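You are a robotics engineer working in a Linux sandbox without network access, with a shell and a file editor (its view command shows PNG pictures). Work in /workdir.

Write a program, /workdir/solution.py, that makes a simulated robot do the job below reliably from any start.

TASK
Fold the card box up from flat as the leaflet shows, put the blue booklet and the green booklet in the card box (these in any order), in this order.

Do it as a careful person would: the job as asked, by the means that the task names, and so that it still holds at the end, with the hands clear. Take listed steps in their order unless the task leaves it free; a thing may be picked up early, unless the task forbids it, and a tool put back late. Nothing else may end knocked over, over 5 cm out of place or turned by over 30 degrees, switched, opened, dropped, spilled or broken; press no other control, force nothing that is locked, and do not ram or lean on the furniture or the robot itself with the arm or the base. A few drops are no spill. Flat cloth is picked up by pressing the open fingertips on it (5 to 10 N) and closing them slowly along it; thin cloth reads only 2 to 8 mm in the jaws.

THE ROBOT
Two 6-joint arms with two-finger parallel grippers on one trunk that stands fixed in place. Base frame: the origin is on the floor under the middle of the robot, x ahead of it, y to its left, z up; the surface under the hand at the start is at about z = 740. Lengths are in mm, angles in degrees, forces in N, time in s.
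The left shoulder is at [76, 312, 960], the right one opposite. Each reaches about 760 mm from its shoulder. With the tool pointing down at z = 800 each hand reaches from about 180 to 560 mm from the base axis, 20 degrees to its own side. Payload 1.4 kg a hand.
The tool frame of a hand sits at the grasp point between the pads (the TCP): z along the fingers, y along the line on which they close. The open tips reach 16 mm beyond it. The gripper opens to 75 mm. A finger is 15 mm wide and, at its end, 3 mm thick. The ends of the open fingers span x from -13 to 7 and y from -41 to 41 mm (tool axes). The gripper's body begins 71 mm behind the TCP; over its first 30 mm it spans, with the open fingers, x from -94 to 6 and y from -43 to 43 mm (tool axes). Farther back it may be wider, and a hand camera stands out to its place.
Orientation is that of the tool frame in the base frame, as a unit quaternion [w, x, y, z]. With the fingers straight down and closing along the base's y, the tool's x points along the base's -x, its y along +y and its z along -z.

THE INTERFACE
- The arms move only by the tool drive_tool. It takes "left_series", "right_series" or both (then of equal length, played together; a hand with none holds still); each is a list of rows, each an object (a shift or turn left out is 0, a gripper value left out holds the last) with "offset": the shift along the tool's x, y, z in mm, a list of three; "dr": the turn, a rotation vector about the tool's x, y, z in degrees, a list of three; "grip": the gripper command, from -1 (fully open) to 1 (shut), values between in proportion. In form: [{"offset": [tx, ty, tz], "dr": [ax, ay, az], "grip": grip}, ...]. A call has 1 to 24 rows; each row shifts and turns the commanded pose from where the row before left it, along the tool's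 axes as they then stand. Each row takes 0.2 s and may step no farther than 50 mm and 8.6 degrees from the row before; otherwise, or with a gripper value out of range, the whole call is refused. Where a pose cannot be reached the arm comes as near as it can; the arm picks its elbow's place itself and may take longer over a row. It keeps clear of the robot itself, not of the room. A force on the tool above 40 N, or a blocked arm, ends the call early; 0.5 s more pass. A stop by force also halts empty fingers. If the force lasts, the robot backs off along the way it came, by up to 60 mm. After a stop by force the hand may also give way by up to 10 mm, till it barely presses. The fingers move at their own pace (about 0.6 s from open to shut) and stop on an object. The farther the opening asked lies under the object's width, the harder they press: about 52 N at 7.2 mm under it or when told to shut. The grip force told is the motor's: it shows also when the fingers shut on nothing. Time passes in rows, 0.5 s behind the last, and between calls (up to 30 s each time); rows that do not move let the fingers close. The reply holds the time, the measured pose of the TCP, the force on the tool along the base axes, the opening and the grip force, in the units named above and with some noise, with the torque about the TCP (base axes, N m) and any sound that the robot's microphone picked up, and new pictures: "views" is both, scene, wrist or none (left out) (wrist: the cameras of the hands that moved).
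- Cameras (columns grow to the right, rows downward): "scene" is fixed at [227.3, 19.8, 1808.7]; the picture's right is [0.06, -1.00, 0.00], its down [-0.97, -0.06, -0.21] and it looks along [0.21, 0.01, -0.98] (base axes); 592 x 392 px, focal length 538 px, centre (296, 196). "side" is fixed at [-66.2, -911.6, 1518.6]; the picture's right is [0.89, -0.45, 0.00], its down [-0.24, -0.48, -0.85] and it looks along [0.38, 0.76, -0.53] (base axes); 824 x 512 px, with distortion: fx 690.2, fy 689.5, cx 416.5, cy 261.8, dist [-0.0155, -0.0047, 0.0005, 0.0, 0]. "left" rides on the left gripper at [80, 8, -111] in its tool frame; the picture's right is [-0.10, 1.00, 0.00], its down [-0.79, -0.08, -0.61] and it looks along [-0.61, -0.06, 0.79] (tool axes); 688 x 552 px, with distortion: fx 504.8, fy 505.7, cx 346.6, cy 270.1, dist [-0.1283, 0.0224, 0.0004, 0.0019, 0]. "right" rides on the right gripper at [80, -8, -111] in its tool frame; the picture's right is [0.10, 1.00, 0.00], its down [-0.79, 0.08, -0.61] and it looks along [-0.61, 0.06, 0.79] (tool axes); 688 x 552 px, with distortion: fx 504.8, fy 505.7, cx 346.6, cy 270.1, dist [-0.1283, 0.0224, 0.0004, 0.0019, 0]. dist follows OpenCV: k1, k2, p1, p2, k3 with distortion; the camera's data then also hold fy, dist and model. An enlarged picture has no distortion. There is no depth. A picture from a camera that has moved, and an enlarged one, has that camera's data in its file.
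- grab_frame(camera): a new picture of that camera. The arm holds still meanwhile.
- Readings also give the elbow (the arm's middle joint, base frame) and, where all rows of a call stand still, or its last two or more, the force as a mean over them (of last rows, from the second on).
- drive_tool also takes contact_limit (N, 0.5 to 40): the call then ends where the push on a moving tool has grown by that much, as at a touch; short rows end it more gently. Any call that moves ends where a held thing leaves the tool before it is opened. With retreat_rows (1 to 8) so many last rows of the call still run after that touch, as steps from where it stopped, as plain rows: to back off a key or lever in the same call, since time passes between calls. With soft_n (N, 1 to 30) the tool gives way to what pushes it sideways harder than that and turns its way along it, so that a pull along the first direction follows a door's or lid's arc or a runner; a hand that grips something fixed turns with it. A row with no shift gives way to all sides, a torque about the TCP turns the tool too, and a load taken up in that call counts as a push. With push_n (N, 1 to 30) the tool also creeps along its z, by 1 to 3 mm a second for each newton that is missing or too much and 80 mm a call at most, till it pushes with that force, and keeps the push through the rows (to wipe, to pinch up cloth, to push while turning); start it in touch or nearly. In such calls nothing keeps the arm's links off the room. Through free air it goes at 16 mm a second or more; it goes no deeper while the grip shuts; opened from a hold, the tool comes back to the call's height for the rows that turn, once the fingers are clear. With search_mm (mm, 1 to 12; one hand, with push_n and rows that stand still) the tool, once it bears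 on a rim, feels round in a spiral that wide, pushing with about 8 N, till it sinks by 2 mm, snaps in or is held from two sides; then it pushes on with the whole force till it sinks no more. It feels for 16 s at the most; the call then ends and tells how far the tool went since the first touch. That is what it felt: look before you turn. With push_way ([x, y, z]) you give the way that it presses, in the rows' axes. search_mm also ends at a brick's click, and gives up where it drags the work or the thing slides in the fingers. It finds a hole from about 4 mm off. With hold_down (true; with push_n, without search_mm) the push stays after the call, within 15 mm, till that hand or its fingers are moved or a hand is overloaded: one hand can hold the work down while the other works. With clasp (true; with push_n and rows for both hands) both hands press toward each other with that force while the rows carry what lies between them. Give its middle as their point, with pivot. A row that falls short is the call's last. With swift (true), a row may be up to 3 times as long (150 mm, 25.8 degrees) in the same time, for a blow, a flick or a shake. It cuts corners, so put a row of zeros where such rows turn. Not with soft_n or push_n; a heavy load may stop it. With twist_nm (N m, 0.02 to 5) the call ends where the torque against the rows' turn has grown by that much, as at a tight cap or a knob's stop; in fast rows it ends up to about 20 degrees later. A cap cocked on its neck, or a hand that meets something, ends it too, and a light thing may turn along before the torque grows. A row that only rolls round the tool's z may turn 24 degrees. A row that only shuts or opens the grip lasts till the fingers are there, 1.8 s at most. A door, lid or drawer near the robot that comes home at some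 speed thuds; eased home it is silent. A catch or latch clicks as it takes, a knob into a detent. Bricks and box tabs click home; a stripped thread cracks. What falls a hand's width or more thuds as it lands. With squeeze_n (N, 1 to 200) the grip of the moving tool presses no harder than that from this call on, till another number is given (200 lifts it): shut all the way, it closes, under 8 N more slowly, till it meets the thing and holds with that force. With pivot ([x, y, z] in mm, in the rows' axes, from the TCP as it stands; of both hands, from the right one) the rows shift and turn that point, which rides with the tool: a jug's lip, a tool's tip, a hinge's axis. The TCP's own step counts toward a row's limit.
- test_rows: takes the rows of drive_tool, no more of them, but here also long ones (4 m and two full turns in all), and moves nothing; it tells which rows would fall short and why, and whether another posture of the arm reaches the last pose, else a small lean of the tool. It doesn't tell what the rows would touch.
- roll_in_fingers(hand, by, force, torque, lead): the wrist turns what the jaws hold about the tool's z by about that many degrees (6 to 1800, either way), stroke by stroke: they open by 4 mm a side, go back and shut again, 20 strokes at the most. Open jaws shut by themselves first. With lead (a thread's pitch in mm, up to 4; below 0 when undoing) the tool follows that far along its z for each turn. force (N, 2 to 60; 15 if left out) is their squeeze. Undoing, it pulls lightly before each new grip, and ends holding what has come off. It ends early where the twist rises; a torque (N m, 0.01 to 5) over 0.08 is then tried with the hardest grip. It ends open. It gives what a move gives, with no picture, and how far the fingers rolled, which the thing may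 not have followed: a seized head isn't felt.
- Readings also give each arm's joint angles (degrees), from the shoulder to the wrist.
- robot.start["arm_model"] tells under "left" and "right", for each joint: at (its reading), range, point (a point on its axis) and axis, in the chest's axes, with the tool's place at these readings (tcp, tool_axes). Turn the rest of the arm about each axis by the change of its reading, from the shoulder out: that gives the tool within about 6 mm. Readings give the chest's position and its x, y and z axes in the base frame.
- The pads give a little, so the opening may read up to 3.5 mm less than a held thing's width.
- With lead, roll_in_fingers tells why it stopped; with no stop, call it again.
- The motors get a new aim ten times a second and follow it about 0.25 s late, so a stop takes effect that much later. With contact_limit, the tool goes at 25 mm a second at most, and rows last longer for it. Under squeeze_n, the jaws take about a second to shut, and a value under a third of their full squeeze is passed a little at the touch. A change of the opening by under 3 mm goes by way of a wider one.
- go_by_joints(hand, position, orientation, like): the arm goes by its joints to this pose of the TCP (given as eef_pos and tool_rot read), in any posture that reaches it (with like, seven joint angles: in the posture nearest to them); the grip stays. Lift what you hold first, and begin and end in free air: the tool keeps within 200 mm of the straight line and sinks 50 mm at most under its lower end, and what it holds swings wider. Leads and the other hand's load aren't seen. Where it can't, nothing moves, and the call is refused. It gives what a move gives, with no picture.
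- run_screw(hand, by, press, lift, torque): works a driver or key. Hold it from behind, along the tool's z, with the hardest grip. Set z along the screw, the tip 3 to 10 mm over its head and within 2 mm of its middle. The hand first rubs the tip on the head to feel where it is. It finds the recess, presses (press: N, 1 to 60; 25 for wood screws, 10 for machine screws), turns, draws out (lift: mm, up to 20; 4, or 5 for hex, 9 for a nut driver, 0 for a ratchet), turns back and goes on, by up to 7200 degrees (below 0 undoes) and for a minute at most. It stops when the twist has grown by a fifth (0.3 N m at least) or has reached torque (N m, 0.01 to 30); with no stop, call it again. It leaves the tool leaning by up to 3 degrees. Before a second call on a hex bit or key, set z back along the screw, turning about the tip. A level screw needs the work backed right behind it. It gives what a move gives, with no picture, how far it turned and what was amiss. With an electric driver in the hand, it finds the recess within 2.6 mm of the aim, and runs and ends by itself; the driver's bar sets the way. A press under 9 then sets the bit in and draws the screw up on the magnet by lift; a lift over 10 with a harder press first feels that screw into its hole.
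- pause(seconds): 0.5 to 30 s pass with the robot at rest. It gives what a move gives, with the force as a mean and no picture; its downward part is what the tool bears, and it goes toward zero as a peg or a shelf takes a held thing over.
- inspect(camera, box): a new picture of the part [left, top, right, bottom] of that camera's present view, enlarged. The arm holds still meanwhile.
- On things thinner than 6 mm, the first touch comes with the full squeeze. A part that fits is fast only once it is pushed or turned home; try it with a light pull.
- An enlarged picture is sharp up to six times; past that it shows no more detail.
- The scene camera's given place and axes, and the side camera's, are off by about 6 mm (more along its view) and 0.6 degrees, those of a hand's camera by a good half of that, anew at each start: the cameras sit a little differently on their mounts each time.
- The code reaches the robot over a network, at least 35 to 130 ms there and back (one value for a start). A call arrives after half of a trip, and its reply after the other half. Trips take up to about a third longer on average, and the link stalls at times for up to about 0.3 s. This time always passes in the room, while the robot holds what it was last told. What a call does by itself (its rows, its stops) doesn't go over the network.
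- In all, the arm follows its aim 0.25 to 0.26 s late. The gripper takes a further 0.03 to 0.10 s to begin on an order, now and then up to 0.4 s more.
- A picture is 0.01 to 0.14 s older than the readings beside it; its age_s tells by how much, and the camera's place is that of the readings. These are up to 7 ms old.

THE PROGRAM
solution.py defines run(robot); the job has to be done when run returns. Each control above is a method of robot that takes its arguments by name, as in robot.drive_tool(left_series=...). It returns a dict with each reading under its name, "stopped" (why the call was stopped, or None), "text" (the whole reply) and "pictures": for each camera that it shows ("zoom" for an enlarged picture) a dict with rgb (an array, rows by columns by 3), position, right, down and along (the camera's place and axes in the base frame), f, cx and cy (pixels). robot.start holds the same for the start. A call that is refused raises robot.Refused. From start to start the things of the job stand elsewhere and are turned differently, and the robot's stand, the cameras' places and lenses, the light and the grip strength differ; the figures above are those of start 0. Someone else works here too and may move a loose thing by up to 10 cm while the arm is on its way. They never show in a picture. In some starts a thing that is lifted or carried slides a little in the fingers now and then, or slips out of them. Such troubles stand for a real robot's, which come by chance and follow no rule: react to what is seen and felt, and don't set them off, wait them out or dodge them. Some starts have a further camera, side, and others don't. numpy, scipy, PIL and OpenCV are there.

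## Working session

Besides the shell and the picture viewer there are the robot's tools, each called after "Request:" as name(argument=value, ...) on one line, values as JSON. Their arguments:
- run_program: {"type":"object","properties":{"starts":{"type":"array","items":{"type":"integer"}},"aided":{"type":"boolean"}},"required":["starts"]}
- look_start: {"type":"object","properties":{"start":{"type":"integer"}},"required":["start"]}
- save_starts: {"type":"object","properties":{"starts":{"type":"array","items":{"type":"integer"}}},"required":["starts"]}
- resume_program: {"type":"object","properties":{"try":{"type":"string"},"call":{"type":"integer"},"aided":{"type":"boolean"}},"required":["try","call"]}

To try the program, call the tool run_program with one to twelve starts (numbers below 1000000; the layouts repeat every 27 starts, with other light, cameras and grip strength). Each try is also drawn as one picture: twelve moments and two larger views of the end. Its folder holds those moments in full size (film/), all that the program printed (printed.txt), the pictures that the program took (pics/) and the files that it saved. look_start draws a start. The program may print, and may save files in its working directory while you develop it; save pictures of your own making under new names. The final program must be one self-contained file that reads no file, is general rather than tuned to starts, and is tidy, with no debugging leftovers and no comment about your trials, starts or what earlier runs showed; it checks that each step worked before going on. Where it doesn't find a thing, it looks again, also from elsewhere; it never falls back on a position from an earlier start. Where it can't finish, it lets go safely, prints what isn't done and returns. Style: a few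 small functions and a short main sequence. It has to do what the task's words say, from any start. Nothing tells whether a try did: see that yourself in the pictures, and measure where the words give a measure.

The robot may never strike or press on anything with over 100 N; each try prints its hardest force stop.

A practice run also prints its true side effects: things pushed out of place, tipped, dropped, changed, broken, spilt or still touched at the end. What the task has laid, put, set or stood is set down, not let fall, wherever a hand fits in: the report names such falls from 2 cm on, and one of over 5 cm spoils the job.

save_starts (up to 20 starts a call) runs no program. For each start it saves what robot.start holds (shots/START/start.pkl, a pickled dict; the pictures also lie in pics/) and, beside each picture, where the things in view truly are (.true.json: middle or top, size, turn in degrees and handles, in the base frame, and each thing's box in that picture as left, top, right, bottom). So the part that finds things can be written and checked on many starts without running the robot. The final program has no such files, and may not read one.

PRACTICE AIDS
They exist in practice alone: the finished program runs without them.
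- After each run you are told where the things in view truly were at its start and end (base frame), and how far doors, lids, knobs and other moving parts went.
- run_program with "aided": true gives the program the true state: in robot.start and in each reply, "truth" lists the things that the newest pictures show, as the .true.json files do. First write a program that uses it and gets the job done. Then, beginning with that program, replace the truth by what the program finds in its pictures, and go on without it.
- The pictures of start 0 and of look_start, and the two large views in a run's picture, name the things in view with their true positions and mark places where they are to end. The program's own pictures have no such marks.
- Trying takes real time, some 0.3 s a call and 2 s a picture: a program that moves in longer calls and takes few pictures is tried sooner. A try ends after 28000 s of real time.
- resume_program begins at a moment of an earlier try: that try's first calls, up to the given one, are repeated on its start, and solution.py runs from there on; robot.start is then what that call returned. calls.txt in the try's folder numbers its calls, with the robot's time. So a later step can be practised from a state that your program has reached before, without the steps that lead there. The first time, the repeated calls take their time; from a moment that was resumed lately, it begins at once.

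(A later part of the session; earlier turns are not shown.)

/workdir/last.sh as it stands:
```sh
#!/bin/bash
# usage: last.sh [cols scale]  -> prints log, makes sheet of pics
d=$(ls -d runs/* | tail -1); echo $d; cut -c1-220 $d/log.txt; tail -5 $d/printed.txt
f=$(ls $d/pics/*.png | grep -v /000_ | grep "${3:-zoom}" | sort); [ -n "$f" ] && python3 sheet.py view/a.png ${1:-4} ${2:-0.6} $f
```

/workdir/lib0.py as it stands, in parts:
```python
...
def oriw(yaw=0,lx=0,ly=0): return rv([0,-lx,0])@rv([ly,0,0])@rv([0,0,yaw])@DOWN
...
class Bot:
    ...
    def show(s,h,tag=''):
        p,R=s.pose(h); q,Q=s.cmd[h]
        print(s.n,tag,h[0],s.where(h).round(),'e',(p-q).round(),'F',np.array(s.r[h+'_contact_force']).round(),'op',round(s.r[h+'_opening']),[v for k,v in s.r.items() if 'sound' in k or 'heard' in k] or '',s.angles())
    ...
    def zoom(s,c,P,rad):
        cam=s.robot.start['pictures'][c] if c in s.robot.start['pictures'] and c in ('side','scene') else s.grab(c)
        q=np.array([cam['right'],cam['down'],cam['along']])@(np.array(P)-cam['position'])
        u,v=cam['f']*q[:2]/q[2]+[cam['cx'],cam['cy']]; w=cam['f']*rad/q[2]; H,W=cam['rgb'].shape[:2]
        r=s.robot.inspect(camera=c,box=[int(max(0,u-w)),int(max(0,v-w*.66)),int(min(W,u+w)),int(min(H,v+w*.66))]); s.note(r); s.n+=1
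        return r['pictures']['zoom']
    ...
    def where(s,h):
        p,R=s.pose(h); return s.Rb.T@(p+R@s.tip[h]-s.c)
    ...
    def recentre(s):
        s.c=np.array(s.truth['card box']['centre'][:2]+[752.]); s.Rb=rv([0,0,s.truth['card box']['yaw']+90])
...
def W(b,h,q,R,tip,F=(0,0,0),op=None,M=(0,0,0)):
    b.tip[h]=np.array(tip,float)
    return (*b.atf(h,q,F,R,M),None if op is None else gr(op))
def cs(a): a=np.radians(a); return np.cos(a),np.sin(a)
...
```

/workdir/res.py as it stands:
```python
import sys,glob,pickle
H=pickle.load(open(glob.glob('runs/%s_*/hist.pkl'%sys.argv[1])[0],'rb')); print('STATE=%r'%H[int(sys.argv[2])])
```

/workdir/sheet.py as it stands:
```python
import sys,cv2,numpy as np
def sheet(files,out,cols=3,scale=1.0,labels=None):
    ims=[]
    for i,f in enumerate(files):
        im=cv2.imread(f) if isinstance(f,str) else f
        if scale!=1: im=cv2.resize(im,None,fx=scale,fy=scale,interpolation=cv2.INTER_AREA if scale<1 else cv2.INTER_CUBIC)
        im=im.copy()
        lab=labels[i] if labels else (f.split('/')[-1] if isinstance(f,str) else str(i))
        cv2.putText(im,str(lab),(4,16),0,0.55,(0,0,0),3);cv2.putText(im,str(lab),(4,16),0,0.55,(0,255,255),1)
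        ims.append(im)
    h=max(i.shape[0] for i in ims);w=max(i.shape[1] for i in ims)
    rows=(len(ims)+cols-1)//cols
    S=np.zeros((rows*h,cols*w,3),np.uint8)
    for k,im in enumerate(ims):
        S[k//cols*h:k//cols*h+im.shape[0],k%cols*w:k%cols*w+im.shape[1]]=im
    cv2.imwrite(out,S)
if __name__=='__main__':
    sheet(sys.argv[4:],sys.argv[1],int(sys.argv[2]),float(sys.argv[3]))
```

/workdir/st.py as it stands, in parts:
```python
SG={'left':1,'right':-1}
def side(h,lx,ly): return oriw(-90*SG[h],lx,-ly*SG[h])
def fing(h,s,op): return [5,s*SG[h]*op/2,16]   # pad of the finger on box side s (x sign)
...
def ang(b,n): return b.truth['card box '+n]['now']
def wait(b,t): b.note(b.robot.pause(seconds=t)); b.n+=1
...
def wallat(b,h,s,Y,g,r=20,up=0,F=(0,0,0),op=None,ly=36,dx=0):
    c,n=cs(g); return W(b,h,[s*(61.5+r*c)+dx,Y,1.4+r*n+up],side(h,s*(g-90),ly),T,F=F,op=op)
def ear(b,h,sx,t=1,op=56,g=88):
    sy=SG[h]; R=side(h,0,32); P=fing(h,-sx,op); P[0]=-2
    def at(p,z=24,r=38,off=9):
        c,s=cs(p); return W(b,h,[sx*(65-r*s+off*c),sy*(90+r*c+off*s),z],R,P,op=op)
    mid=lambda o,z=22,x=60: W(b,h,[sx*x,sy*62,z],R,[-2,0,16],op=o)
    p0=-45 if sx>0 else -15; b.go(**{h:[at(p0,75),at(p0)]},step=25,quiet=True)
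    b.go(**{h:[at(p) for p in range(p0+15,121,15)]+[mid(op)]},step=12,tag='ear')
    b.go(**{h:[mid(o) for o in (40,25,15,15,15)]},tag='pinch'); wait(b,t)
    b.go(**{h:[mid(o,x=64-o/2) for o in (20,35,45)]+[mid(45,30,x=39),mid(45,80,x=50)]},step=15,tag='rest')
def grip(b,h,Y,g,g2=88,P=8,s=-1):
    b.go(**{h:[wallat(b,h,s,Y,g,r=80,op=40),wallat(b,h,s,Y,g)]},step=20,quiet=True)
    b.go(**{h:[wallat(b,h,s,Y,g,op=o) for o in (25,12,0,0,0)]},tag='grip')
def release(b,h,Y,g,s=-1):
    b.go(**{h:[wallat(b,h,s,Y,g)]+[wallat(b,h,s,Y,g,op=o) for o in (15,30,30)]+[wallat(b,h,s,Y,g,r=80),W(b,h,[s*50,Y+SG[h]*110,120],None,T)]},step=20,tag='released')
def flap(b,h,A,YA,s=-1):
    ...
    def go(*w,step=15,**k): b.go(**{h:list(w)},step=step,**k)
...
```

```bash
cd /workdir && ./last.sh 3 0.5 | tail -70; ls runs/051*; ls runs/051*/film
```

```text
runs/051_start2
3 hold l [88 5 2] e [64 -37 64] F [2 1 16] op 0   box 0 0 2 y0 t0
7 flick r [-80 -36 94] e [-48 -3 -20] F [-8 -1 0] op 75  fw=4 bw=30 box 9 0 34 y0 t31
12 shut r [-36 -33 108] e [-5 -1 -7] F [0 1 0] op 2  fw=7 bw=44 box 19 0 47 y1 t46
13 68 r [13 -33 140] e [-12 -3 -7] F [-4 -2 -3] op 2  fw=2 bw=68 box 40 0 61 y1 t70
17 down r [-87 -30 26] e [13 9 10] F [-2 -1 2] op 2  fw=91 bw=36 box -25 4 2 y2 t0
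19 anchor r [-74 -35 18] e [31 43 38] F [-1 3 8] op 2  fw=63 bw=36 box -2 1 2 y3 t0
82/68 r34 N4 | 88/74 r34 N5 | 93/79 r32 N5 | 96/81 r31 N6 | 101/85 r30 N7 | 110/95 r29 N7 | 120/106 r29 N8 | 130/119 r31 N8 | 142/134 r32 N8 | 143/135 r31 N9 | 144/136 r32 N10
32 N14 p144 r32 l [34 54 18] e [60 -22 33] F [3 0 11] op 40  fw=63 rbe=-4 lbe=-4 bw=138 box -3 2 1 y4 t0
33 N20 p148 r31 l [30 55 15] e [70 -31 44] F [4 0 18] op 40  fw=63 rbe=-9 lbe=-9 bw=141 box -3 2 1 y4 t0
34 N26 p156 r33 l [28 56 11] e [82 -40 54] F [2 0 24] op 40  fw=63 rbe=-16 lbe=-16 bw=144 box -3 1 1 y4 t0
35 held l [28 56 11] e [82 -41 54] F [3 -1 24] op 40  fw=63 rbe=-30 lbe=-30 bw=149 box -3 1 1 y4 t0
36 rest l [80 141 108] e [2 1 -2] F [1 -1 0] op 40  fw=63 rbe=-30 lbe=-12 bw=87 box -3 1 1 y4 t0
37 anchor r [-60 -31 24] e [18 25 23] F [-3 0 10] op 2  fw=85 rbe=-12 lbe=-12 bw=87 box 4 4 1 y5 t0
39 ear l [87 93 28] e [23 32 7] F [-2 9 4] op 56  fw=86 low=-2 lwt=2 rbe=-12 lbe=16 bw=103 box 3 0 2 y5 t0
40 pinch l [71 69 25] e [10 7 3] F [0 2 1] op 15  fw=87 rbe=-12 lbe=3 bw=102 box 2 -1 1 y5 t0
42 rest l [52 67 77] e [2 5 -3] F [1 0 -1] op 45  fw=87 rbe=-12 lbe=2 bw=87 box 0 0 1 y6 t0
44 ear l [-60 66 22] e [0 4 0] F [-1 1 1] op 56  lfe=126 fw=87 rbe=-12 lbe=2 bw=87 box 0 0 1 y6 t0
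45 pinch l [-59 64 22] e [1 2 0] F [1 0 1] op 15  lfe=155 fw=87 rbe=-12 lbe=2 bw=87 box 2 0 1 y6 t0
47 rest l [-50 64 78] e [0 2 -2] F [2 0 -2] op 45  lfe=86 fw=86 rbe=-12 lbe=2 bw=87 box 2 0 1 y5 t0
49 released r [-52 -146 118] e [-2 -3 -2] F [-1 0 -1] op 30  lfe=86 fw=49 rbe=-12 lbe=2 bw=87 box 8 0 2 y7 t0
51 grip l [-72 32 19] e [1 1 2] F [0 1 1] op 2  lfe=86 fw=54 rbe=-12 lbe=2 bw=87 box 1 -1 2 y7 t0
52 anchor l [-59 33 19] e [24 -21 20] F [0 -1 8] op 2  lfe=86 fw=89 rbe=-12 lbe=2 bw=87 box 4 -1 1 y7 t0
54 ear r [-61 -67 23] e [-1 -5 1] F [0 -2 -1] op 56  rfe=134 lfe=86 fw=89 rbe=-12 lbe=2 bw=87 box 0 0 1 y7 t0
55 pinch r [-58 -64 24] e [2 -2 2] F [-1 -1 1] op 15  rfe=160 lfe=86 fw=89 rbe=-12 lbe=2 bw=87 box 0 0 1 y7 t0
57 rest r [-50 -64 78] e [0 -2 -2] F [0 0 -2] op 45  rfe=89 lfe=86 fw=89 rbe=-12 lbe=2 bw=87 box 0 0 1 y7 t0
59 ear r [86 -97 29] e [29 -31 8] F [2 -7 1] op 56  rfe=88 lfe=86 fw=91 rbe=24 lbe=2 bw=95 box -5 9 1 y9 t0
60 pinch r [68 -67 25] e [8 -4 3] F [-1 -2 0] op 14  rfe=88 lfe=86 fw=91 rbe=8 lbe=2 bw=100 box -5 9 1 y9 t0
62 rest r [50 -69 75] e [1 -7 -5] F [-3 -1 0] op 45  rfe=88 lfe=86 fw=91 rbe=5 lbe=2 bw=87 box -8 5 2 y7 t0
64 lift l [-63 37 57] e [1 3 1] F [0 1 -2] op 2  rfe=88 lfe=86 fw=64 rbe=5 lbe=2 bw=87 box 0 5 20 y7 t16
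65  r [-27 -181 8] e [-2 -2 -2] F [2 -1 0] op 0  rfe=88 lfe=86 fw=64 rbe=5 lbe=2 bw=87 box 0 5 20 y8 t16
67  r [-25 -151 57] e [3 -21 -19] F [-3 -6 -2] op 0  rfe=88 lfe=86 row=4 rwt=17 fw=78 riw=57 rbe=8 lbe=2 bw=65 box 3 5 3 y8 t1
69  r [-14 -132 59] e [17 -41 -24] F [-2 -12 -1] op 49  rfe=88 lfe=86 row=8 rwt=8 fw=77 riw=71 rbe=13 lbe=2 bw=48 box 6 19 2 y11 t0
70 upright l [-58 49 19] e [21 -7 19] F [-2 6 9] op 2  rfe=88 lfe=86 row=12 rwt=9 fw=91 riw=70 rbe=18 lbe=2 bw=38 box 6 21 1 y10 t0
71  r [-16 -81 87] e [11 -7 6] F [0 -2 2] op 50  rfe=88 lfe=86 row=56 rwt=11 fw=92 riw=55 rbe=63 lbe=2 bw=14 box 6 21 2 y10 t0
72  r [-18 -60 85] e [9 6 20] F [-2 -2 6] op 50  rfe=89 lfe=86 row=72 rwt=12 fw=91 riw=53 rbe=80 lbe=2 bw=12 box 6 21 1 y10 t0
73  r [-19 -44 71] e [8 18 26] F [-3 0 6] op 48  rfe=89 lfe=86 row=90 rwt=14 fw=91 riw=53 rbe=100 lbe=2 bw=13 box 6 21 1 y10 t0
74  r [-20 -83 49] e [6 12 31] F [-3 -4 9] op 44  rfe=108 lfe=86 row=91 rwt=15 fw=91 riw=53 rbe=102 lbe=2 bw=13 box 6 21 1 y10 t0
75  r [-20 -80 55] e [4 12 39] F [-1 -2 13] op 40  rfe=116 lfe=86 row=91 rwt=17 fw=91 riw=54 rbe=104 lbe=2 bw=13 box 6 21 1 y10 t0
76  r [-20 -76 61] e [4 20 46] F [-4 -3 17] op 32  rfe=116 lfe=86 row=91 rwt=17 fw=91 riw=55 rbe=104 lbe=2 bw=13 box 6 21 1 y10 t0
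77  r [-20 -69 60] e [3 27 49] F [-1 1 17] op 25  rfe=116 lfe=86 row=91 rwt=17 fw=91 riw=58 rbe=105 lbe=2 bw=12 box 6 21 1 y10 t0
78  r [-19 -61 60] e [2 35 50] F [-1 2 18] op 16  rfe=114 lfe=86 row=91 rwt=18 fw=91 riw=59 rbe=106 lbe=2 bw=12 box 6 21 1 y10 t0
79  r [-18 -49 61] e [2 45 50] F [-2 4 17] op 0  rfe=107 lfe=86 row=91 rwt=18 fw=91 riw=60 rbe=107 lbe=2 bw=13 box 6 21 1 y10 t0
81  r [-17 -59 60] e [2 40 44] F [-2 2 13] op 24  rfe=97 lfe=86 row=90 rwt=17 fw=91 riw=60 rbe=107 lbe=2 bw=14 box 6 20 1 y10 t0
82  r [-29 -100 88] e [-4 1 -2] F [4 2 0] op 24  rfe=89 lfe=86 row=70 rwt=12 fw=91 riw=42 rbe=78 lbe=2 bw=25 box 6 20 1 y10 t0
calls.txt
film
film.png
hist.pkl
log.txt
pics
printed.txt
solution.py
00_0s.png
01_12s.png
02_29s.png
03_41s.png
04_53s.png
05_66s.png
06_83s.png
07_94s.png
08_107s.png
09_120s.png
10_143s.png
11_157s.png
```

View /workdir/start0/pics/000_scene.png

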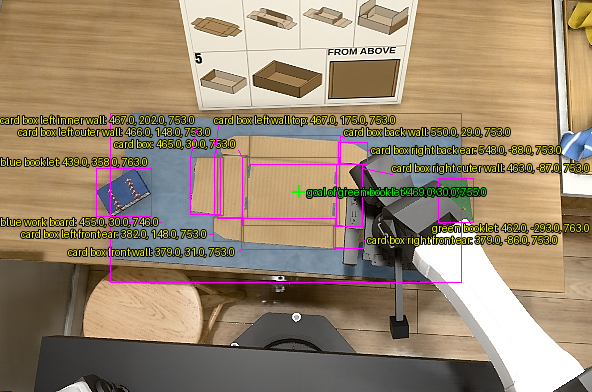

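```bash
cd /workdir && tail -22 runs/047*/log.txt | cut -c1-170; echo; tail -14 runs/043*/log.txt | cut -c1-170; echo; cat runs/051*/calls.txt | sed -n 34,42p | cut -c1-150; cat dry.py
```

```text
54 rest r [-50 -64 78] e [0 -2 -2] F [0 0 -2] op 45  rfe=97 lfe=88 fw=89 lbe=92 bw=79 box 1 0 1 y6 t0
56 ear r [61 -67 24] e [1 -5 2] F [-3 -2 0] op 56  rfe=97 lfe=88 fw=89 rbe=133 lbe=92 bw=79 box 1 0 1 y6 t0
57 pinch r [62 -63 24] e [2 -1 2] F [3 0 0] op 15  rfe=97 lfe=88 fw=89 rbe=166 lbe=92 bw=83 box 1 0 1 y6 t0
59 rest r [50 -63 76] e [0 -1 -4] F [-2 0 0] op 45  rfe=97 lfe=88 fw=89 rbe=94 lbe=92 bw=80 box 2 1 1 y6 t0
[422 24 752] [-63.7 35.1 20.1]
62 lift l [-62 37 56] e [3 2 0] F [4 -1 -1] op 2  rfe=97 lfe=88 fw=64 rbe=94 lbe=92 bw=79 box 1 4 19 y6 t16
63  r [-27 -181 6] e [-2 -2 -4] F [2 0 -1] op 0  rfe=97 lfe=88 fw=64 rbe=94 lbe=92 bw=79 box 1 4 18 y6 t16
65  r [-25 -136 70] e [2 -7 -7] F [-1 -1 -1] op 0  rfe=97 lfe=88 row=47 rwt=8 fw=79 riw=7 rbe=94 lbe=92 bw=79 box 1 8 1 y7 t0
67  r [-25 -93 84] e [2 -4 -3] F [4 -2 -2] op 50  rfe=97 lfe=88 row=83 rwt=5 fw=79 riw=4 rbe=94 lbe=92 bw=79 box 1 8 1 y7 t0
68 upright l [-62 41 20] e [19 -15 21] F [-2 1 4] op 2  rfe=97 lfe=88 row=83 rwt=5 fw=92 riw=4 rbe=93 lbe=92 bw=79 box 1 8 1 y7 t0
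69  r [-26 -78 83] e [2 -5 1] F [3 -2 1] op 50  rfe=97 lfe=88 row=90 rwt=10 fw=92 riw=8 rbe=93 lbe=92 bw=79 box 1 8 1 y7 t0
70  r [-26 -65 74] e [2 0 11] F [-3 -2 4] op 51  rfe=99 lfe=88 row=90 rwt=34 fw=92 riw=13 rbe=93 lbe=92 bw=79 box 1 8 1 y7 t0
71  r [-26 -58 57] e [3 6 18] F [-1 -2 4] op 47  rfe=98 lfe=88 row=90 rwt=62 fw=92 riw=20 rbe=95 lbe=92 bw=80 box 1 8 1 y7 t0
73  r [-26 -94 29] e [3 4 19] F [-5 -3 6] op 44  rfe=97 lfe=88 row=90 rwt=68 fw=92 riw=39 rbe=95 lbe=92 bw=80 box 1 8 1 y7 t0
74  r [-25 -88 22] e [3 7 14] F [-2 -1 3] op 40  rfe=97 lfe=88 row=90 rwt=64 fw=91 riw=62 rbe=94 lbe=92 bw=80 box 1 8 1 y7 t0
76  r [-24 -88 13] e [2 4 9] F [4 2 3] op 33  rfe=95 lfe=88 row=88 rwt=63 fw=91 riw=86 rbe=90 lbe=92 bw=81 box 1 8 1 y7 t0
77  r [-23 -91 10] e [5 7 9] F [5 4 4] op 22  rfe=93 lfe=87 row=89 rwt=62 fw=91 riw=100 rbe=90 lbe=92 bw=81 box 1 8 1 y7 t0
78  r [-23 -91 8] e [4 8 7] F [1 2 2] op 16  rfe=89 lfe=87 row=89 rwt=64 fw=91 riw=107 rbe=89 lbe=92 bw=82 box 1 8 1 y7 t0
79  r [-23 -91 7] e [4 9 9] F [2 2 2] op 11  rfe=89 lfe=87 row=90 rwt=64 fw=91 riw=113 rbe=89 lbe=92 bw=83 box 1 8 1 y7 t0
81  r [-23 -86 7] e [4 13 8] F [2 4 4] op 9  rfe=89 lfe=87 row=90 rwt=65 fw=91 riw=114 rbe=89 lbe=92 bw=83 box 1 8 2 y7 t0
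82  r [-24 -96 14] e [1 5 -2] F [0 0 -1] op 25  rfe=89 lfe=87 row=89 rwt=59 fw=91 riw=107 rbe=89 lbe=92 bw=82 box 1 8 1 y7 t0
83  r [-26 -100 86] e [-1 1 -4] F [-1 0 -1] op 25  rfe=89 lfe=87 row=51 rwt=35 fw=92 riw=63 rbe=88 lbe=92 bw=80 box 1 7 2 y7 t0

13  r [28 -113 74] e [4 -3 3] F [-2 -2 0] op 50  rfe=79 lbe=77 bw=87 lfe=71 fw=72 rbe=76 row=8 rwt=67 riw=5 box 0 4 1 y5 t0
16  r [28 -124 30] e [6 -9 1] F [0 -6 1] op 50  rfe=79 lbe=77 bw=87 lfe=71 fw=72 rbe=76 row=11 rwt=114 riw=7 box 0 4 1 y5 t0
17  r [28 -112 27] e [7 -12 3] F [1 -2 1] op 50  rfe=90 lbe=77 bw=88 lfe=71 fw=73 rbe=91 row=7 rwt=138 riw=5 box 0 4 1 y5 t0
18  r [27 -93 31] e [7 -6 5] F [-2 -1 2] op 50  rfe=98 lbe=77 bw=88 lfe=71 fw=73 rbe=100 row=9 rwt=144 riw=6 box 0 4 1 y5 t0
21  r [25 -87 30] e [4 -3 5] F [-3 -2 1] op 50  rfe=99 lbe=77 bw=88 lfe=71 fw=73 rbe=102 row=9 rwt=147 riw=6 box 0 4 1 y5 t0
22  r [25 -85 29] e [4 -2 8] F [0 -1 3] op 48  rfe=99 lbe=77 bw=88 lfe=71 fw=73 rbe=101 row=8 rwt=147 riw=6 box 0 4 1 y5 t0
25  r [25 -83 27] e [2 1 9] F [-3 -2 2] op 44  rfe=99 lbe=77 bw=88 lfe=71 fw=73 rbe=102 row=7 rwt=149 riw=6 box 0 4 1 y5 t0
26  r [25 -82 25] e [1 5 11] F [2 1 1] op 40  rfe=100 lbe=77 bw=88 lfe=71 fw=73 rbe=102 row=6 rwt=152 riw=6 box 0 4 1 y5 t0
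29  r [26 -84 21] e [1 7 13] F [4 4 3] op 32  rfe=100 lbe=77 bw=88 lfe=71 fw=73 rbe=110 row=3 rwt=155 riw=6 box 0 4 1 y5 t0
30  r [26 -85 19] e [2 12 12] F [-1 0 3] op 24  rfe=100 lbe=77 bw=88 lfe=71 fw=73 rbe=114 rwt=158 riw=6 box 0 4 1 y5 t0
31  r [26 -90 19] e [2 8 11] F [1 2 3] op 12  rfe=99 lbe=77 bw=88 lfe=71 fw=73 rbe=101 rwt=157 riw=6 box 0 4 1 y5 t0
32  r [28 -88 25] e [4 9 18] F [2 2 5] op 2  rfe=93 lbe=77 bw=87 lfe=71 fw=73 low=1 rbe=94 row=-8 rwt=151 riw=14 box 1 0 4 y6 t2
33  r [25 -98 20] e [0 3 4] F [-2 0 1] op 24  rfe=79 lbe=77 bw=88 lfe=71 fw=73 rbe=82 rwt=91 box 0 0 2 y6 t1
34  r [25 -100 88] e [0 1 -2] F [-4 -1 -1] op 24  rfe=79 lbe=77 bw=88 lfe=71 fw=73 rbe=76 rwt=91 box 0 0 2 y6 t1

34 61.2 s drive_tool
35 65.8 s pause
36 71.2 s drive_tool
37 72.3 s drive_tool
38 74.1 s drive_tool
39 77.2 s drive_tool
40 79.6 s drive_tool
41 81.1 s pause
42 83.3 s drive_tool
import os; os.chdir('/tmp')
exec(open('/workdir/lib0.py').read()); exec(open('/workdir/st.py').read())
import builtins; print=builtins.print
A={h:Arm(ARM[h]) for h in ARM}
def q(h,c,pos,R,tip):
    a,e=A[h].ik(np.array([*c,752.])+pos-R@np.array(tip,float),R); return a.round(),round(e,1)
```

```bash
cd /workdir && python3 - <<'E'
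s=open('st.py').read()
old=s[s.index('def ear('):s.index('def grip(')]
new='''def ear(b,h,sx,t=1,op=56,N=0,r=38,z=24):
    sy=SG[h]; R=side(h,0,32); P=fing(h,-sx,op); P[0]=-2
    def at(p,z=z,off=9,N=0):
        c,s=cs(p); return W(b,h,[sx*(65-r*s+off*c),sy*(90+r*c+off*s),z],R,P,op=op,F=[-sx*N*c,-sy*N*s,0])
    mid=lambda o,z=22,x=60: W(b,h,[sx*x,sy*62,z],R,[-2,0,16],op=o)
    p0=-45 if sx>0 else -15; b.go(**{h:[at(p0,75),at(p0)]},step=25,quiet=True)
    if N:
        b.go(**{h:[at(p,N=N*np.clip((p+30)/30,0,1)) for p in range(p0+15,16,15)]},step=12,tag='e15')
        b.go(**{h:[at(p,N=N) for p in (30,45)]},step=12,tag='e45'); p0=45
    b.go(**{h:[at(p,N=N*(135-p)/90) for p in range(p0+15,121,15)]+[mid(op)]},step=12,tag='ear')
    b.go(**{h:[mid(o) for o in (40,25,15,15,15)]},tag='pinch'); wait(b,t)
    b.go(**{h:[mid(o,x=64-o/2) for o in (20,35,45)]+[mid(45,30,x=39),mid(45,80,x=50)]},step=15,tag='rest')
'''
open('st.py','w').write(s.replace(old,new))
E
cat > e33.py <<'E'
def main(robot):
    b=Bot(robot); b.recentre()
    ear(b,'left',1,N=3.5,r=40,z=20); ear(b,'left',-1); b.go(left=W(b,'left',[0,140,120],None,T),quiet=True); b.recentre(); Y=b.where('right')[1]
    release(b,'right',Y,65); b.recentre()
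    grip(b,'left',32,ang(b,'front wall')+5); b.go(left=[wallat(b,'left',-1,32,90),wallat(b,'left',-1,32,90,F=[0,0,-8])],step=15,tag='anchor'); b.recentre()
    ear(b,'right',-1); ear(b,'right',1,N=3.5,r=40,z=20); b.recentre()
    if ang(b,'right back ear')<70: return
    flap(b,'right','left',b.where('left')[1])
E
python3 res.py 051 37 > state.py; cat lib0.py state.py st.py e33.py > solution.py
```

```text
(no output)
```

Request:
resume_program(try="051_start2", call=37, aided=true)

```text
start 2: the program ran to its end; ended at 166 s after 52 calls; force stops 0; side effects: order box front is still touched; picture: runs/052_start2/film.png
truly, at the start (base frame, mm): card box middle [416.0, 18.0, 753.0], turned -90.0 degrees; blue booklet middle [472.0, 320.0, 763.0], turned -59.0 degrees; card box inside top [420.0, 18.0, 755.0], turned -90.0 degrees; green booklet middle [397.0, -329.0, 762.0], turned 54.0 degrees; card box right front ear middle [332.0, -100.0, 753.0], turned to 0.0 degrees (shut 90.0, open 0.0); card box left front ear middle [331.0, 134.0, 753.0], turned to 0.0 degrees (shut 90.0, open 0.0); card box right outer wall middle [417.0, -100.0, 753.0], turned to 0.0 degrees (shut 90.0, open 0.0); card box right wall top middle [417.0, -127.0, 753.0], turned to 0.0 degrees (shut 90.0, open 0.0); card box front wall middle [330.0, 17.0, 753.0], turned to -0.0 degrees (shut 90.0, open 0.0); card box left outer wall middle [415.0, 135.0, 753.0], turned to 0.0 degrees (shut 90.0, open 0.0); card box left wall top middle [415.0, 163.0, 753.0], turned to 0.0 degrees (shut 90.0, open 0.0); card box right inner wall middle [417.0, -154.0, 753.0], turned to 0.0 degrees (shut 90.0, open 0.0); card box left inner wall middle [415.0, 189.0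, 753.0], turned to 0.0 degrees (shut 90.0, open 0.0); blue work board middle [406.0, 18.0, 746.0], turned -90.0 degrees; card box right back ear middle [501.0, -99.0, 753.0], turned to 0.0 degrees (shut 90.0, open 0.0); card box left back ear middle [500.0, 135.0, 753.0], turned to 0.0 degrees (shut 90.0, open 0.0)
truly, at the end (base frame, mm): card box middle [404.0, 35.0, 753.0], turned -81.0 degrees; blue booklet middle [472.0, 320.0, 763.0], turned -59.0 degrees; card box inside top [408.0, 35.0, 755.0], turned -81.0 degrees; green booklet middle [397.0, -330.0, 762.0], turned 54.0 degrees; card box front wall middle [344.0, 25.0, 778.0], turned to 91.8 degrees (shut 90.0, open 0.0); card box left front ear middle [357.0, 117.0, 775.0], turned to 92.2 degrees (shut 90.0, open 0.0); card box right inner wall middle [420.0, -67.0, 809.0], turned to 59.2 degrees (shut 90.0, open 0.0); card box right wall top middle [423.0, -88.0, 794.0], turned to 40.4 degrees (shut 90.0, open 0.0); card box right front ear middle [384.0, -60.0, 775.0], turned to 89.4 degrees (shut 90.0, open 0.0); card box right outer wall middle [420.0, -73.0, 772.0], turned to 50.9 degrees (shut 90.0, open 0.0); blue work board middle [406.0, 18.0, 746.0], turned -90.0 degrees; card box right back ear middle [453.0, -49.0, 778.0], turned to 89.1 degrees (shut 90.0, open 0.0); card box left outer wall middle [386.0, 151.0, 754.0], turned to 0.7 degrees (shut 90.0, open 0.0); card box left back ear middle [426.0, 130.0, 778.0], turned to 87.8 degrees (shut 90.0, open 0.0); card box left wall top middle [382.0, 178.0, 754.0], turned to 0.3 degrees (shut 90.0, open 0.0); card box back wall middle [466.0, 44.0, 778.0], turned to 86.6 degrees (shut 90.0, open 0.0)
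truly, parts that move: card box right front ear turns from 90 (shut) to 0 (open) degrees: 0 at the start, 0 to 161.2 on the way, 89.4 at the end; card box left front ear turns from 90 (shut) to 0 (open) degrees: 0 at the start, 0 to 156.5 on the way, 92.2 at the end; card box right outer wall turns from 90 (shut) to 0 (open) degrees: 0 at the start, 0 to 90.6 on the way, 50.9 at the end; card box right wall top turns from 90 (shut) to 0 (open) degrees: 0 at the start, 0 to 75.6 on the way, 40.4 at the end; card box front wall turns from 90 (shut) to 0 (open) degrees: -0 at the start, -0 to 91.9 on the way, 91.8 at the end; card box left outer wall turns from 90 (shut) to 0 (open) degrees: 0 at the start, -0.2 to 0.8 on the way, 0.7 at the end; card box left wall top turns from 90 (shut) to 0 (open) degrees: 0 at the start, 0 to 0.3 on the way, 0.3 at the end; card box right inner wall turns from 90 (shut) to 0 (open) degrees: 0 at the start, 0 to 111.9 on the way, 59.2 at the end
```

```bash
cd /workdir && ./last.sh 2 0.6 | cut -c1-150
```

```text
runs/052_start2
39 e15 l [44 129 17] e [9 2 -1] F [4 0 -1] op 56  fw=85 lbe=25 bw=94 rbe=-12 box 0 0 1 y6 t0
40 e45 l [35 122 19] e [11 9 -1] F [4 2 -1] op 56  fw=85 lbe=42 bw=93 rbe=-12 box 0 0 2 y6 t0
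41 ear l [59 66 22] e [-1 4 0] F [-2 2 0] op 56  fw=85 lbe=133 bw=86 rbe=-12 box 0 0 1 y6 t0
42 pinch l [58 65 22] e [-2 3 0] F [0 1 0] op 15  fw=85 lbe=158 bw=84 rbe=-12 box 0 0 1 y6 t0
44 rest l [48 63 75] e [-2 1 -5] F [0 0 -3] op 45  fw=85 lbe=88 bw=86 rbe=-12 box 0 0 1 y6 t0
46 ear l [-62 67 22] e [-2 5 1] F [-2 2 1] op 56  fw=85 lbe=88 bw=86 lfe=127 rbe=-12 box 0 0 1 y6 t0
47 pinch l [-60 64 24] e [0 2 2] F [0 0 0] op 15  fw=85 lbe=88 bw=86 lfe=156 rbe=-12 box 1 0 1 y6 t0
49 rest l [-51 64 78] e [-1 2 -2] F [1 0 -2] op 45  fw=85 lbe=88 bw=86 lfe=92 rbe=-12 box 1 0 1 y6 t0
51 released r [-52 -143 119] e [-2 0 -1] F [1 1 0] op 30  fw=49 lbe=88 bw=86 lfe=92 rbe=-12 box 9 1 2 y8 t0
53 grip l [-73 33 20] e [0 1 2] F [-1 0 -1] op 2  fw=53 lbe=87 bw=86 lfe=92 rbe=-12 box 0 -1 2 y8 t0
54 anchor l [-61 34 20] e [22 -20 20] F [-2 0 7] op 2  fw=89 lbe=87 bw=86 lfe=92 rbe=-12 box 2 0 1 y8 t0
56 ear r [-61 -68 21] e [0 -5 -1] F [-2 -2 0] op 56  fw=89 rfe=135 lbe=87 bw=86 lfe=92 rbe=-12 box 0 0 1 y8 t0
57 pinch r [-58 -64 22] e [2 -2 0] F [1 1 0] op 15  fw=89 rfe=161 lbe=87 bw=86 lfe=92 rbe=-12 box 1 0 1 y8 t0
59 rest r [-50 -64 77] e [0 -2 -3] F [0 0 -1] op 46  fw=89 rfe=89 lbe=87 bw=86 lfe=92 rbe=-12 box 1 0 1 y8 t0
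61 e15 r [47 -126 17] e [11 1 0] F [5 1 -1] op 56  fw=89 rfe=89 lbe=87 bw=92 lfe=92 rbe=32 box 0 -1 1 y8 t0
62 e45 r [29 -116 19] e [7 -4 -1] F [4 0 -1] op 56  fw=89 rfe=89 lbe=87 bw=92 lfe=92 rbe=61 box 0 -1 1 y8 t0
63 ear r [58 -67 23] e [-1 -5 1] F [-6 -4 0] op 56  fw=89 rfe=89 lbe=87 bw=86 lfe=92 rbe=134 box 0 -1 1 y8 t0
64 pinch r [58 -65 24] e [-1 -3 2] F [-1 0 0] op 15  fw=89 rfe=89 lbe=87 bw=84 lfe=92 rbe=163 box 0 -1 1 y8 t0
66 rest r [48 -65 76] e [-1 -3 -4] F [-1 0 -1] op 46  fw=89 rfe=89 lbe=87 bw=87 lfe=92 rbe=91 box 0 -1 1 y8 t0
68 lift l [-63 37 56] e [2 2 0] F [0 0 1] op 2  fw=64 rfe=89 lbe=87 bw=87 lfe=92 rbe=91 box 0 5 19 y9 t16
69  r [-27 -182 8] e [-1 -2 -2] F [2 -1 0] op 0  fw=64 rfe=89 lbe=87 bw=87 lfe=92 rbe=91 box 0 5 19 y9 t16
71  r [-25 -135 73] e [1 -6 -4] F [3 -2 -1] op 0  fw=78 rfe=89 lbe=87 row=49 bw=87 rwt=8 lfe=92 rbe=91 riw=7 box 0 8 1 y9 t0
73  r [-26 -94 83] e [1 -5 -4] F [2 -2 0] op 50  fw=78 rfe=89 lbe=87 row=83 bw=86 rwt=5 lfe=92 rbe=91 riw=4 box 0 8 1 y9 t0
74 upright l [-62 41 19] e [18 -16 20] F [-2 2 5] op 2  fw=91 rfe=89 lbe=87 row=83 bw=86 rwt=5 lfe=92 rbe=91 riw=4 box 0 8 1 y9 t0
75  r [-26 -79 82] e [2 -6 0] F [3 -1 1] op 50  fw=91 rfe=90 lbe=87 row=90 bw=86 rwt=10 lfe=92 rbe=91 riw=8 box 0 8 1 y9 t0
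76  r [-26 -65 72] e [2 0 9] F [-1 -1 5] op 50  fw=91 rfe=90 lbe=87 row=90 bw=86 rwt=37 lfe=92 rbe=91 riw=12 box 0 8 1 y9 t0
77  r [-26 -59 57] e [2 3 14] F [-2 -2 5] op 48  fw=91 rfe=90 lbe=87 row=90 bw=86 rwt=65 lfe=92 rbe=91 riw=17 box 0 8 1 y9 t0
78  r [-27 -95 32] e [1 1 14] F [-4 -4 5] op 44  fw=91 rfe=89 lbe=87 row=89 bw=86 rwt=69 lfe=92 rbe=91 riw=34 box 0 8 1 y9 t0
79  r [-25 -89 28] e [1 4 12] F [-2 -2 3] op 40  fw=91 rfe=89 lbe=87 row=89 bw=86 rwt=70 lfe=92 rbe=91 riw=50 box 0 8 1 y9 t0
80  r [-24 -92 23] e [2 4 7] F [-1 0 1] op 32  fw=91 rfe=89 lbe=87 row=86 bw=86 rwt=72 lfe=92 rbe=89 riw=73 box 0 8 1 y9 t0
81  r [-23 -91 20] e [2 6 8] F [0 2 3] op 24  fw=91 rfe=89 lbe=87 row=88 bw=86 rwt=75 lfe=92 rbe=89 riw=81 box 0 8 1 y9 t0
82  r [-23 -91 16] e [2 7 6] F [2 1 2] op 16  fw=91 rfe=89 lbe=87 row=89 bw=86 rwt=73 lfe=92 rbe=89 riw=97 box 0 8 1 y9 t0
83  r [-23 -86 17] e [2 11 6] F [2 4 2] op 9  fw=91 rfe=89 lbe=87 row=90 bw=86 rwt=68 lfe=92 rbe=89 riw=111 box 0 8 2 y9 t0
86  r [-23 -94 19] e [1 7 2] F [-1 0 1] op 24  fw=91 rfe=89 lbe=87 row=88 bw=86 rwt=64 lfe=92 rbe=89 riw=97 box 0 8 1 y9 t0
87  r [-26 -99 88] e [-2 2 -2] F [0 1 -2] op 24  fw=91 rfe=89 lbe=87 row=50 bw=86 rwt=40 lfe=92 rbe=89 riw=59 box 0 8 1 y9 t0
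```

```bash
cd /workdir; cat runs/052*/calls.txt | tail -14 | cut -c1-60; ls runs/052*/pics | tail
```

```text
76 154.5 s drive_tool
77 155.5 s drive_tool
78 156.5 s drive_tool
79 157.4 s drive_tool
80 158.9 s drive_tool
81 160.1 s drive_tool
82 161.8 s drive_tool
83 163.1 s drive_tool
84 163.2 s grab_frame
85 163.3 s inspect
86 164.6 s drive_tool
87 166.2 s drive_tool
88 166.2 s grab_frame
89 166.3 s inspect
109_side.json
109_side.png
110_zoom.json
110_zoom.png
113_side.json
113_side.png
114_zoom.json
114_zoom.png
```

View /workdir/view/a.png

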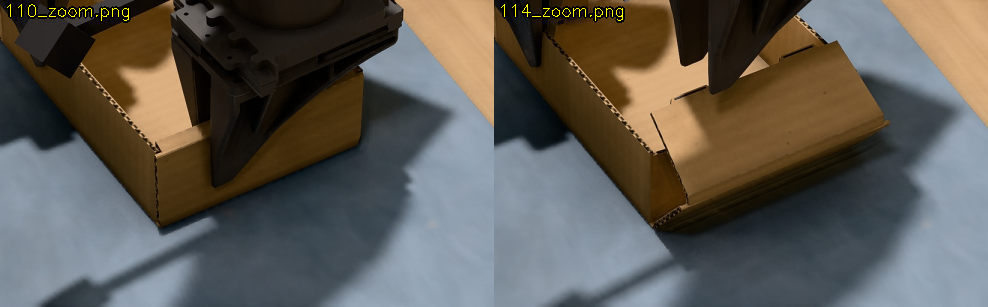

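```bash
cd /workdir && cat > e34.py <<'E'
def main(robot):
    b=Bot(robot); h='right'; sy=-1; X=-25
    def out(u,z,l,op,fu=0,fz=0): return W(b,h,[X,sy*u,z],oriw(0,0,-l*sy),[0,sy*op/2,16],F=[0,-sy*fu,fz],op=op)
    def go(*w,step=15,**k): b.go(**{h:list(w)},step=step,**k)
    b.only='right'; zoom=lambda: b.zoom('side',b.c+[0,sy*80,30],120)
    b.go(left=wallat(b,'left',-1,b.where('left')[1]-8,89,F=[0,0,-8]),step=15,quiet=True)
    go(out(101,33,45,42,3,-4)); go(out(101,33,45,34,3,-6)); go(*[out(101,33,45,27,3,-9)]*2); go(*[out(101,30,45,24,3,-13)]*2); go(*[out(101,28,45,24,3,-17)]*2); wait(b,2); b.show(h); zoom()
    go(out(101,30,40,30,2,-8)); go(out(101,30,30,40,2,-5)); go(out(101,28,20,42,2,-4)); go(out(101,26,10,38,1,-4))
    go(out(101,24,0,30,0,-3)); go(out(101,20,0,22,0,-3)); go(*[out(101,18,0,16,0,-3)]*3);go(*[out(101,18,0,12,0,-3)]*3); go(*[out(101,18,0,0,0,-3)]*4)
    go(out(101,18,0,0,0,0),*[out(106,18,0,24)]*3); go(out(106,90,0,24)); zoom()
E
python3 res.py 052 76 > state.py; cat lib0.py state.py st.py e34.py > solution.py
```

```text
(no output)
```

Request:
resume_program(try="052_start2", call=76, aided=true)

```text
start 2: the program ran to its end; ended at 173 s after 17 calls; force stops 0; side effects: order box front is still touched; picture: runs/053_start2/film.png
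truly, at the start (base frame, mm): card box middle [416.0, 18.0, 753.0], turned -90.0 degrees; blue booklet middle [472.0, 320.0, 763.0], turned -59.0 degrees; card box inside top [420.0, 18.0, 755.0], turned -90.0 degrees; green booklet middle [397.0, -329.0, 762.0], turned 54.0 degrees; card box right front ear middle [332.0, -100.0, 753.0], turned to 0.0 degrees (shut 90.0, open 0.0); card box left front ear middle [331.0, 134.0, 753.0], turned to 0.0 degrees (shut 90.0, open 0.0); card box right outer wall middle [417.0, -100.0, 753.0], turned to 0.0 degrees (shut 90.0, open 0.0); card box right wall top middle [417.0, -127.0, 753.0], turned to 0.0 degrees (shut 90.0, open 0.0); card box front wall middle [330.0, 17.0, 753.0], turned to -0.0 degrees (shut 90.0, open 0.0); card box left outer wall middle [415.0, 135.0, 753.0], turned to 0.0 degrees (shut 90.0, open 0.0); card box left wall top middle [415.0, 163.0, 753.0], turned to 0.0 degrees (shut 90.0, open 0.0); card box right inner wall middle [417.0, -154.0, 753.0], turned to 0.0 degrees (shut 90.0, open 0.0); card box left inner wall middle [415.0, 189.0, 753.0], turned to 0.0 degrees (shut 90.0, open 0.0); blue work board middle [406.0, 18.0, 746.0], turned -90.0 degrees; card box right back ear middle [501.0, -99.0, 753.0], turned to 0.0 degrees (shut 90.0, open 0.0); card box left back ear middle [500.0, 135.0, 753.0], turned to 0.0 degrees (shut 90.0, open 0.0)
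truly, at the end (base frame, mm): card box middle [405.0, 34.0, 754.0], turned -81.0 degrees; blue booklet middle [472.0, 320.0, 763.0], turned -59.0 degrees; card box inside top [409.0, 35.0, 755.0], turned -81.0 degrees; green booklet middle [397.0, -330.0, 762.0], turned 54.0 degrees; card box right front ear middle [384.0, -60.0, 777.0], turned to 89.5 degrees (shut 90.0, open 0.0); card box right inner wall middle [418.0, -51.0, 779.0], turned to 98.0 degrees (shut 90.0, open 0.0); card box right outer wall middle [419.0, -58.0, 778.0], turned to 89.4 degrees (shut 90.0, open 0.0); card box right wall top middle [419.0, -55.0, 802.0], turned to 81.1 degrees (shut 90.0, open 0.0); card box front wall middle [344.0, 25.0, 778.0], turned to 88.9 degrees (shut 90.0, open 0.0); card box left front ear middle [357.0, 117.0, 777.0], turned to 92.2 degrees (shut 90.0, open 0.0); card box right back ear middle [454.0, -50.0, 778.0], turned to 89.5 degrees (shut 90.0, open 0.0); blue work board middle [406.0, 18.0, 746.0], turned -90.0 degrees; card box left outer wall middle [387.0, 150.0, 754.0], turned to 0.7 degrees (shut 90.0, open 0.0); card box left back ear middle [427.0, 129.0, 778.0], turned to 87.8 degrees (shut 90.0, open 0.0); card box left wall top middle [383.0, 177.0, 754.0], turned to 0.3 degrees (shut 90.0, open 0.0); card box back wall middle [467.0, 44.0, 778.0], turned to 86.9 degrees (shut 90.0, open 0.0)
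truly, parts that move: card box right front ear turns from 90 (shut) to 0 (open) degrees: 0 at the start, 0 to 161.2 on the way, 89.5 at the end; card box left front ear turns from 90 (shut) to 0 (open) degrees: 0 at the start, 0 to 156.5 on the way, 92.2 at the end; card box right outer wall turns from 90 (shut) to 0 (open) degrees: 0 at the start, 0 to 90.6 on the way, 89.4 at the end; card box right wall top turns from 90 (shut) to 0 (open) degrees: 0 at the start, 0 to 99.8 on the way, 81.1 at the end; card box front wall turns from 90 (shut) to 0 (open) degrees: -0 at the start, -0 to 91.9 on the way, 88.9 at the end; card box left outer wall turns from 90 (shut) to 0 (open) degrees: 0 at the start, -0.2 to 0.8 on the way, 0.7 at the end; card box left wall top turns from 90 (shut) to 0 (open) degrees: 0 at the start, 0 to 0.3 on the way, 0.3 at the end; card box right inner wall turns from 90 (shut) to 0 (open) degrees: 0 at the start, 0 to 98 on the way, 98 at the end
```

```bash
cd /workdir && ./last.sh 2 0.6 | cut -c1-150
```

```text
runs/053_start2
78  r [-26 -93 39] e [3 4 15] F [0 -1 5] op 42  rwt=44 riw=10 rfe=91 row=90 rbe=91 box 0 8 1 y9 t0
79  r [-25 -92 39] e [5 9 22] F [0 0 6] op 34  rwt=51 riw=9 rfe=90 row=90 rbe=91 box 0 8 1 y9 t0
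80  r [-25 -94 30] e [7 13 24] F [-2 1 6] op 28  rwt=97 riw=7 rfe=89 row=86 rbe=90 box 0 8 1 y9 t0
81  r [-25 -92 30] e [9 23 40] F [1 2 9] op 25  rwt=97 riw=11 rfe=89 row=86 rbe=89 box 0 8 1 y9 t0
82  r [-25 -92 27] e [13 30 53] F [-1 1 14] op 25  rwt=99 riw=23 rfe=89 row=87 rbe=89 box 0 8 1 y9 t0
83  r [-25 -92 27] e [13 30 52] F [0 1 12] op 25  rwt=99 riw=24 rfe=89 row=87 rbe=89 box 0 8 1 y9 t0
86  r [-27 -93 26] e [4 14 20] F [2 0 4] op 30  rwt=98 riw=19 rfe=89 row=87 rbe=89 box 0 8 1 y9 t0
87  r [-28 -94 24] e [0 5 6] F [0 0 1] op 40  rwt=96 riw=15 rfe=89 row=86 rbe=89 box 0 8 1 y9 t0
88  r [-27 -93 27] e [0 2 7] F [-2 -2 0] op 42  rwt=96 riw=16 rfe=89 row=88 rbe=89 box 0 8 1 y9 t0
89  r [-27 -93 28] e [0 5 11] F [-2 -2 3] op 38  rwt=98 riw=22 rfe=89 row=87 rbe=89 box 0 8 1 y9 t0
90  r [-23 -91 24] e [2 10 8] F [4 4 2] op 30  rwt=98 riw=42 rfe=89 row=88 rbe=89 box 0 7 1 y9 t0
91  r [-23 -92 22] e [2 10 10] F [2 4 3] op 22  rwt=98 riw=59 rfe=89 row=88 rbe=89 box 0 8 1 y9 t0
92  r [-23 -90 21] e [2 12 11] F [0 1 3] op 17  rwt=87 riw=76 rfe=89 row=88 rbe=89 box 0 8 1 y9 t0
   NOTE heard: click, click
   STOP row 3 (right hand): the held thing left the tool;
93 ABORT r [-22 -91 20] e [0 0 0] F [-3 -2 1] op 16 ['click, click'] rwt=81 riw=98 rfe=89 row=89 rbe=89 box 1 7 2 y9 t0
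```

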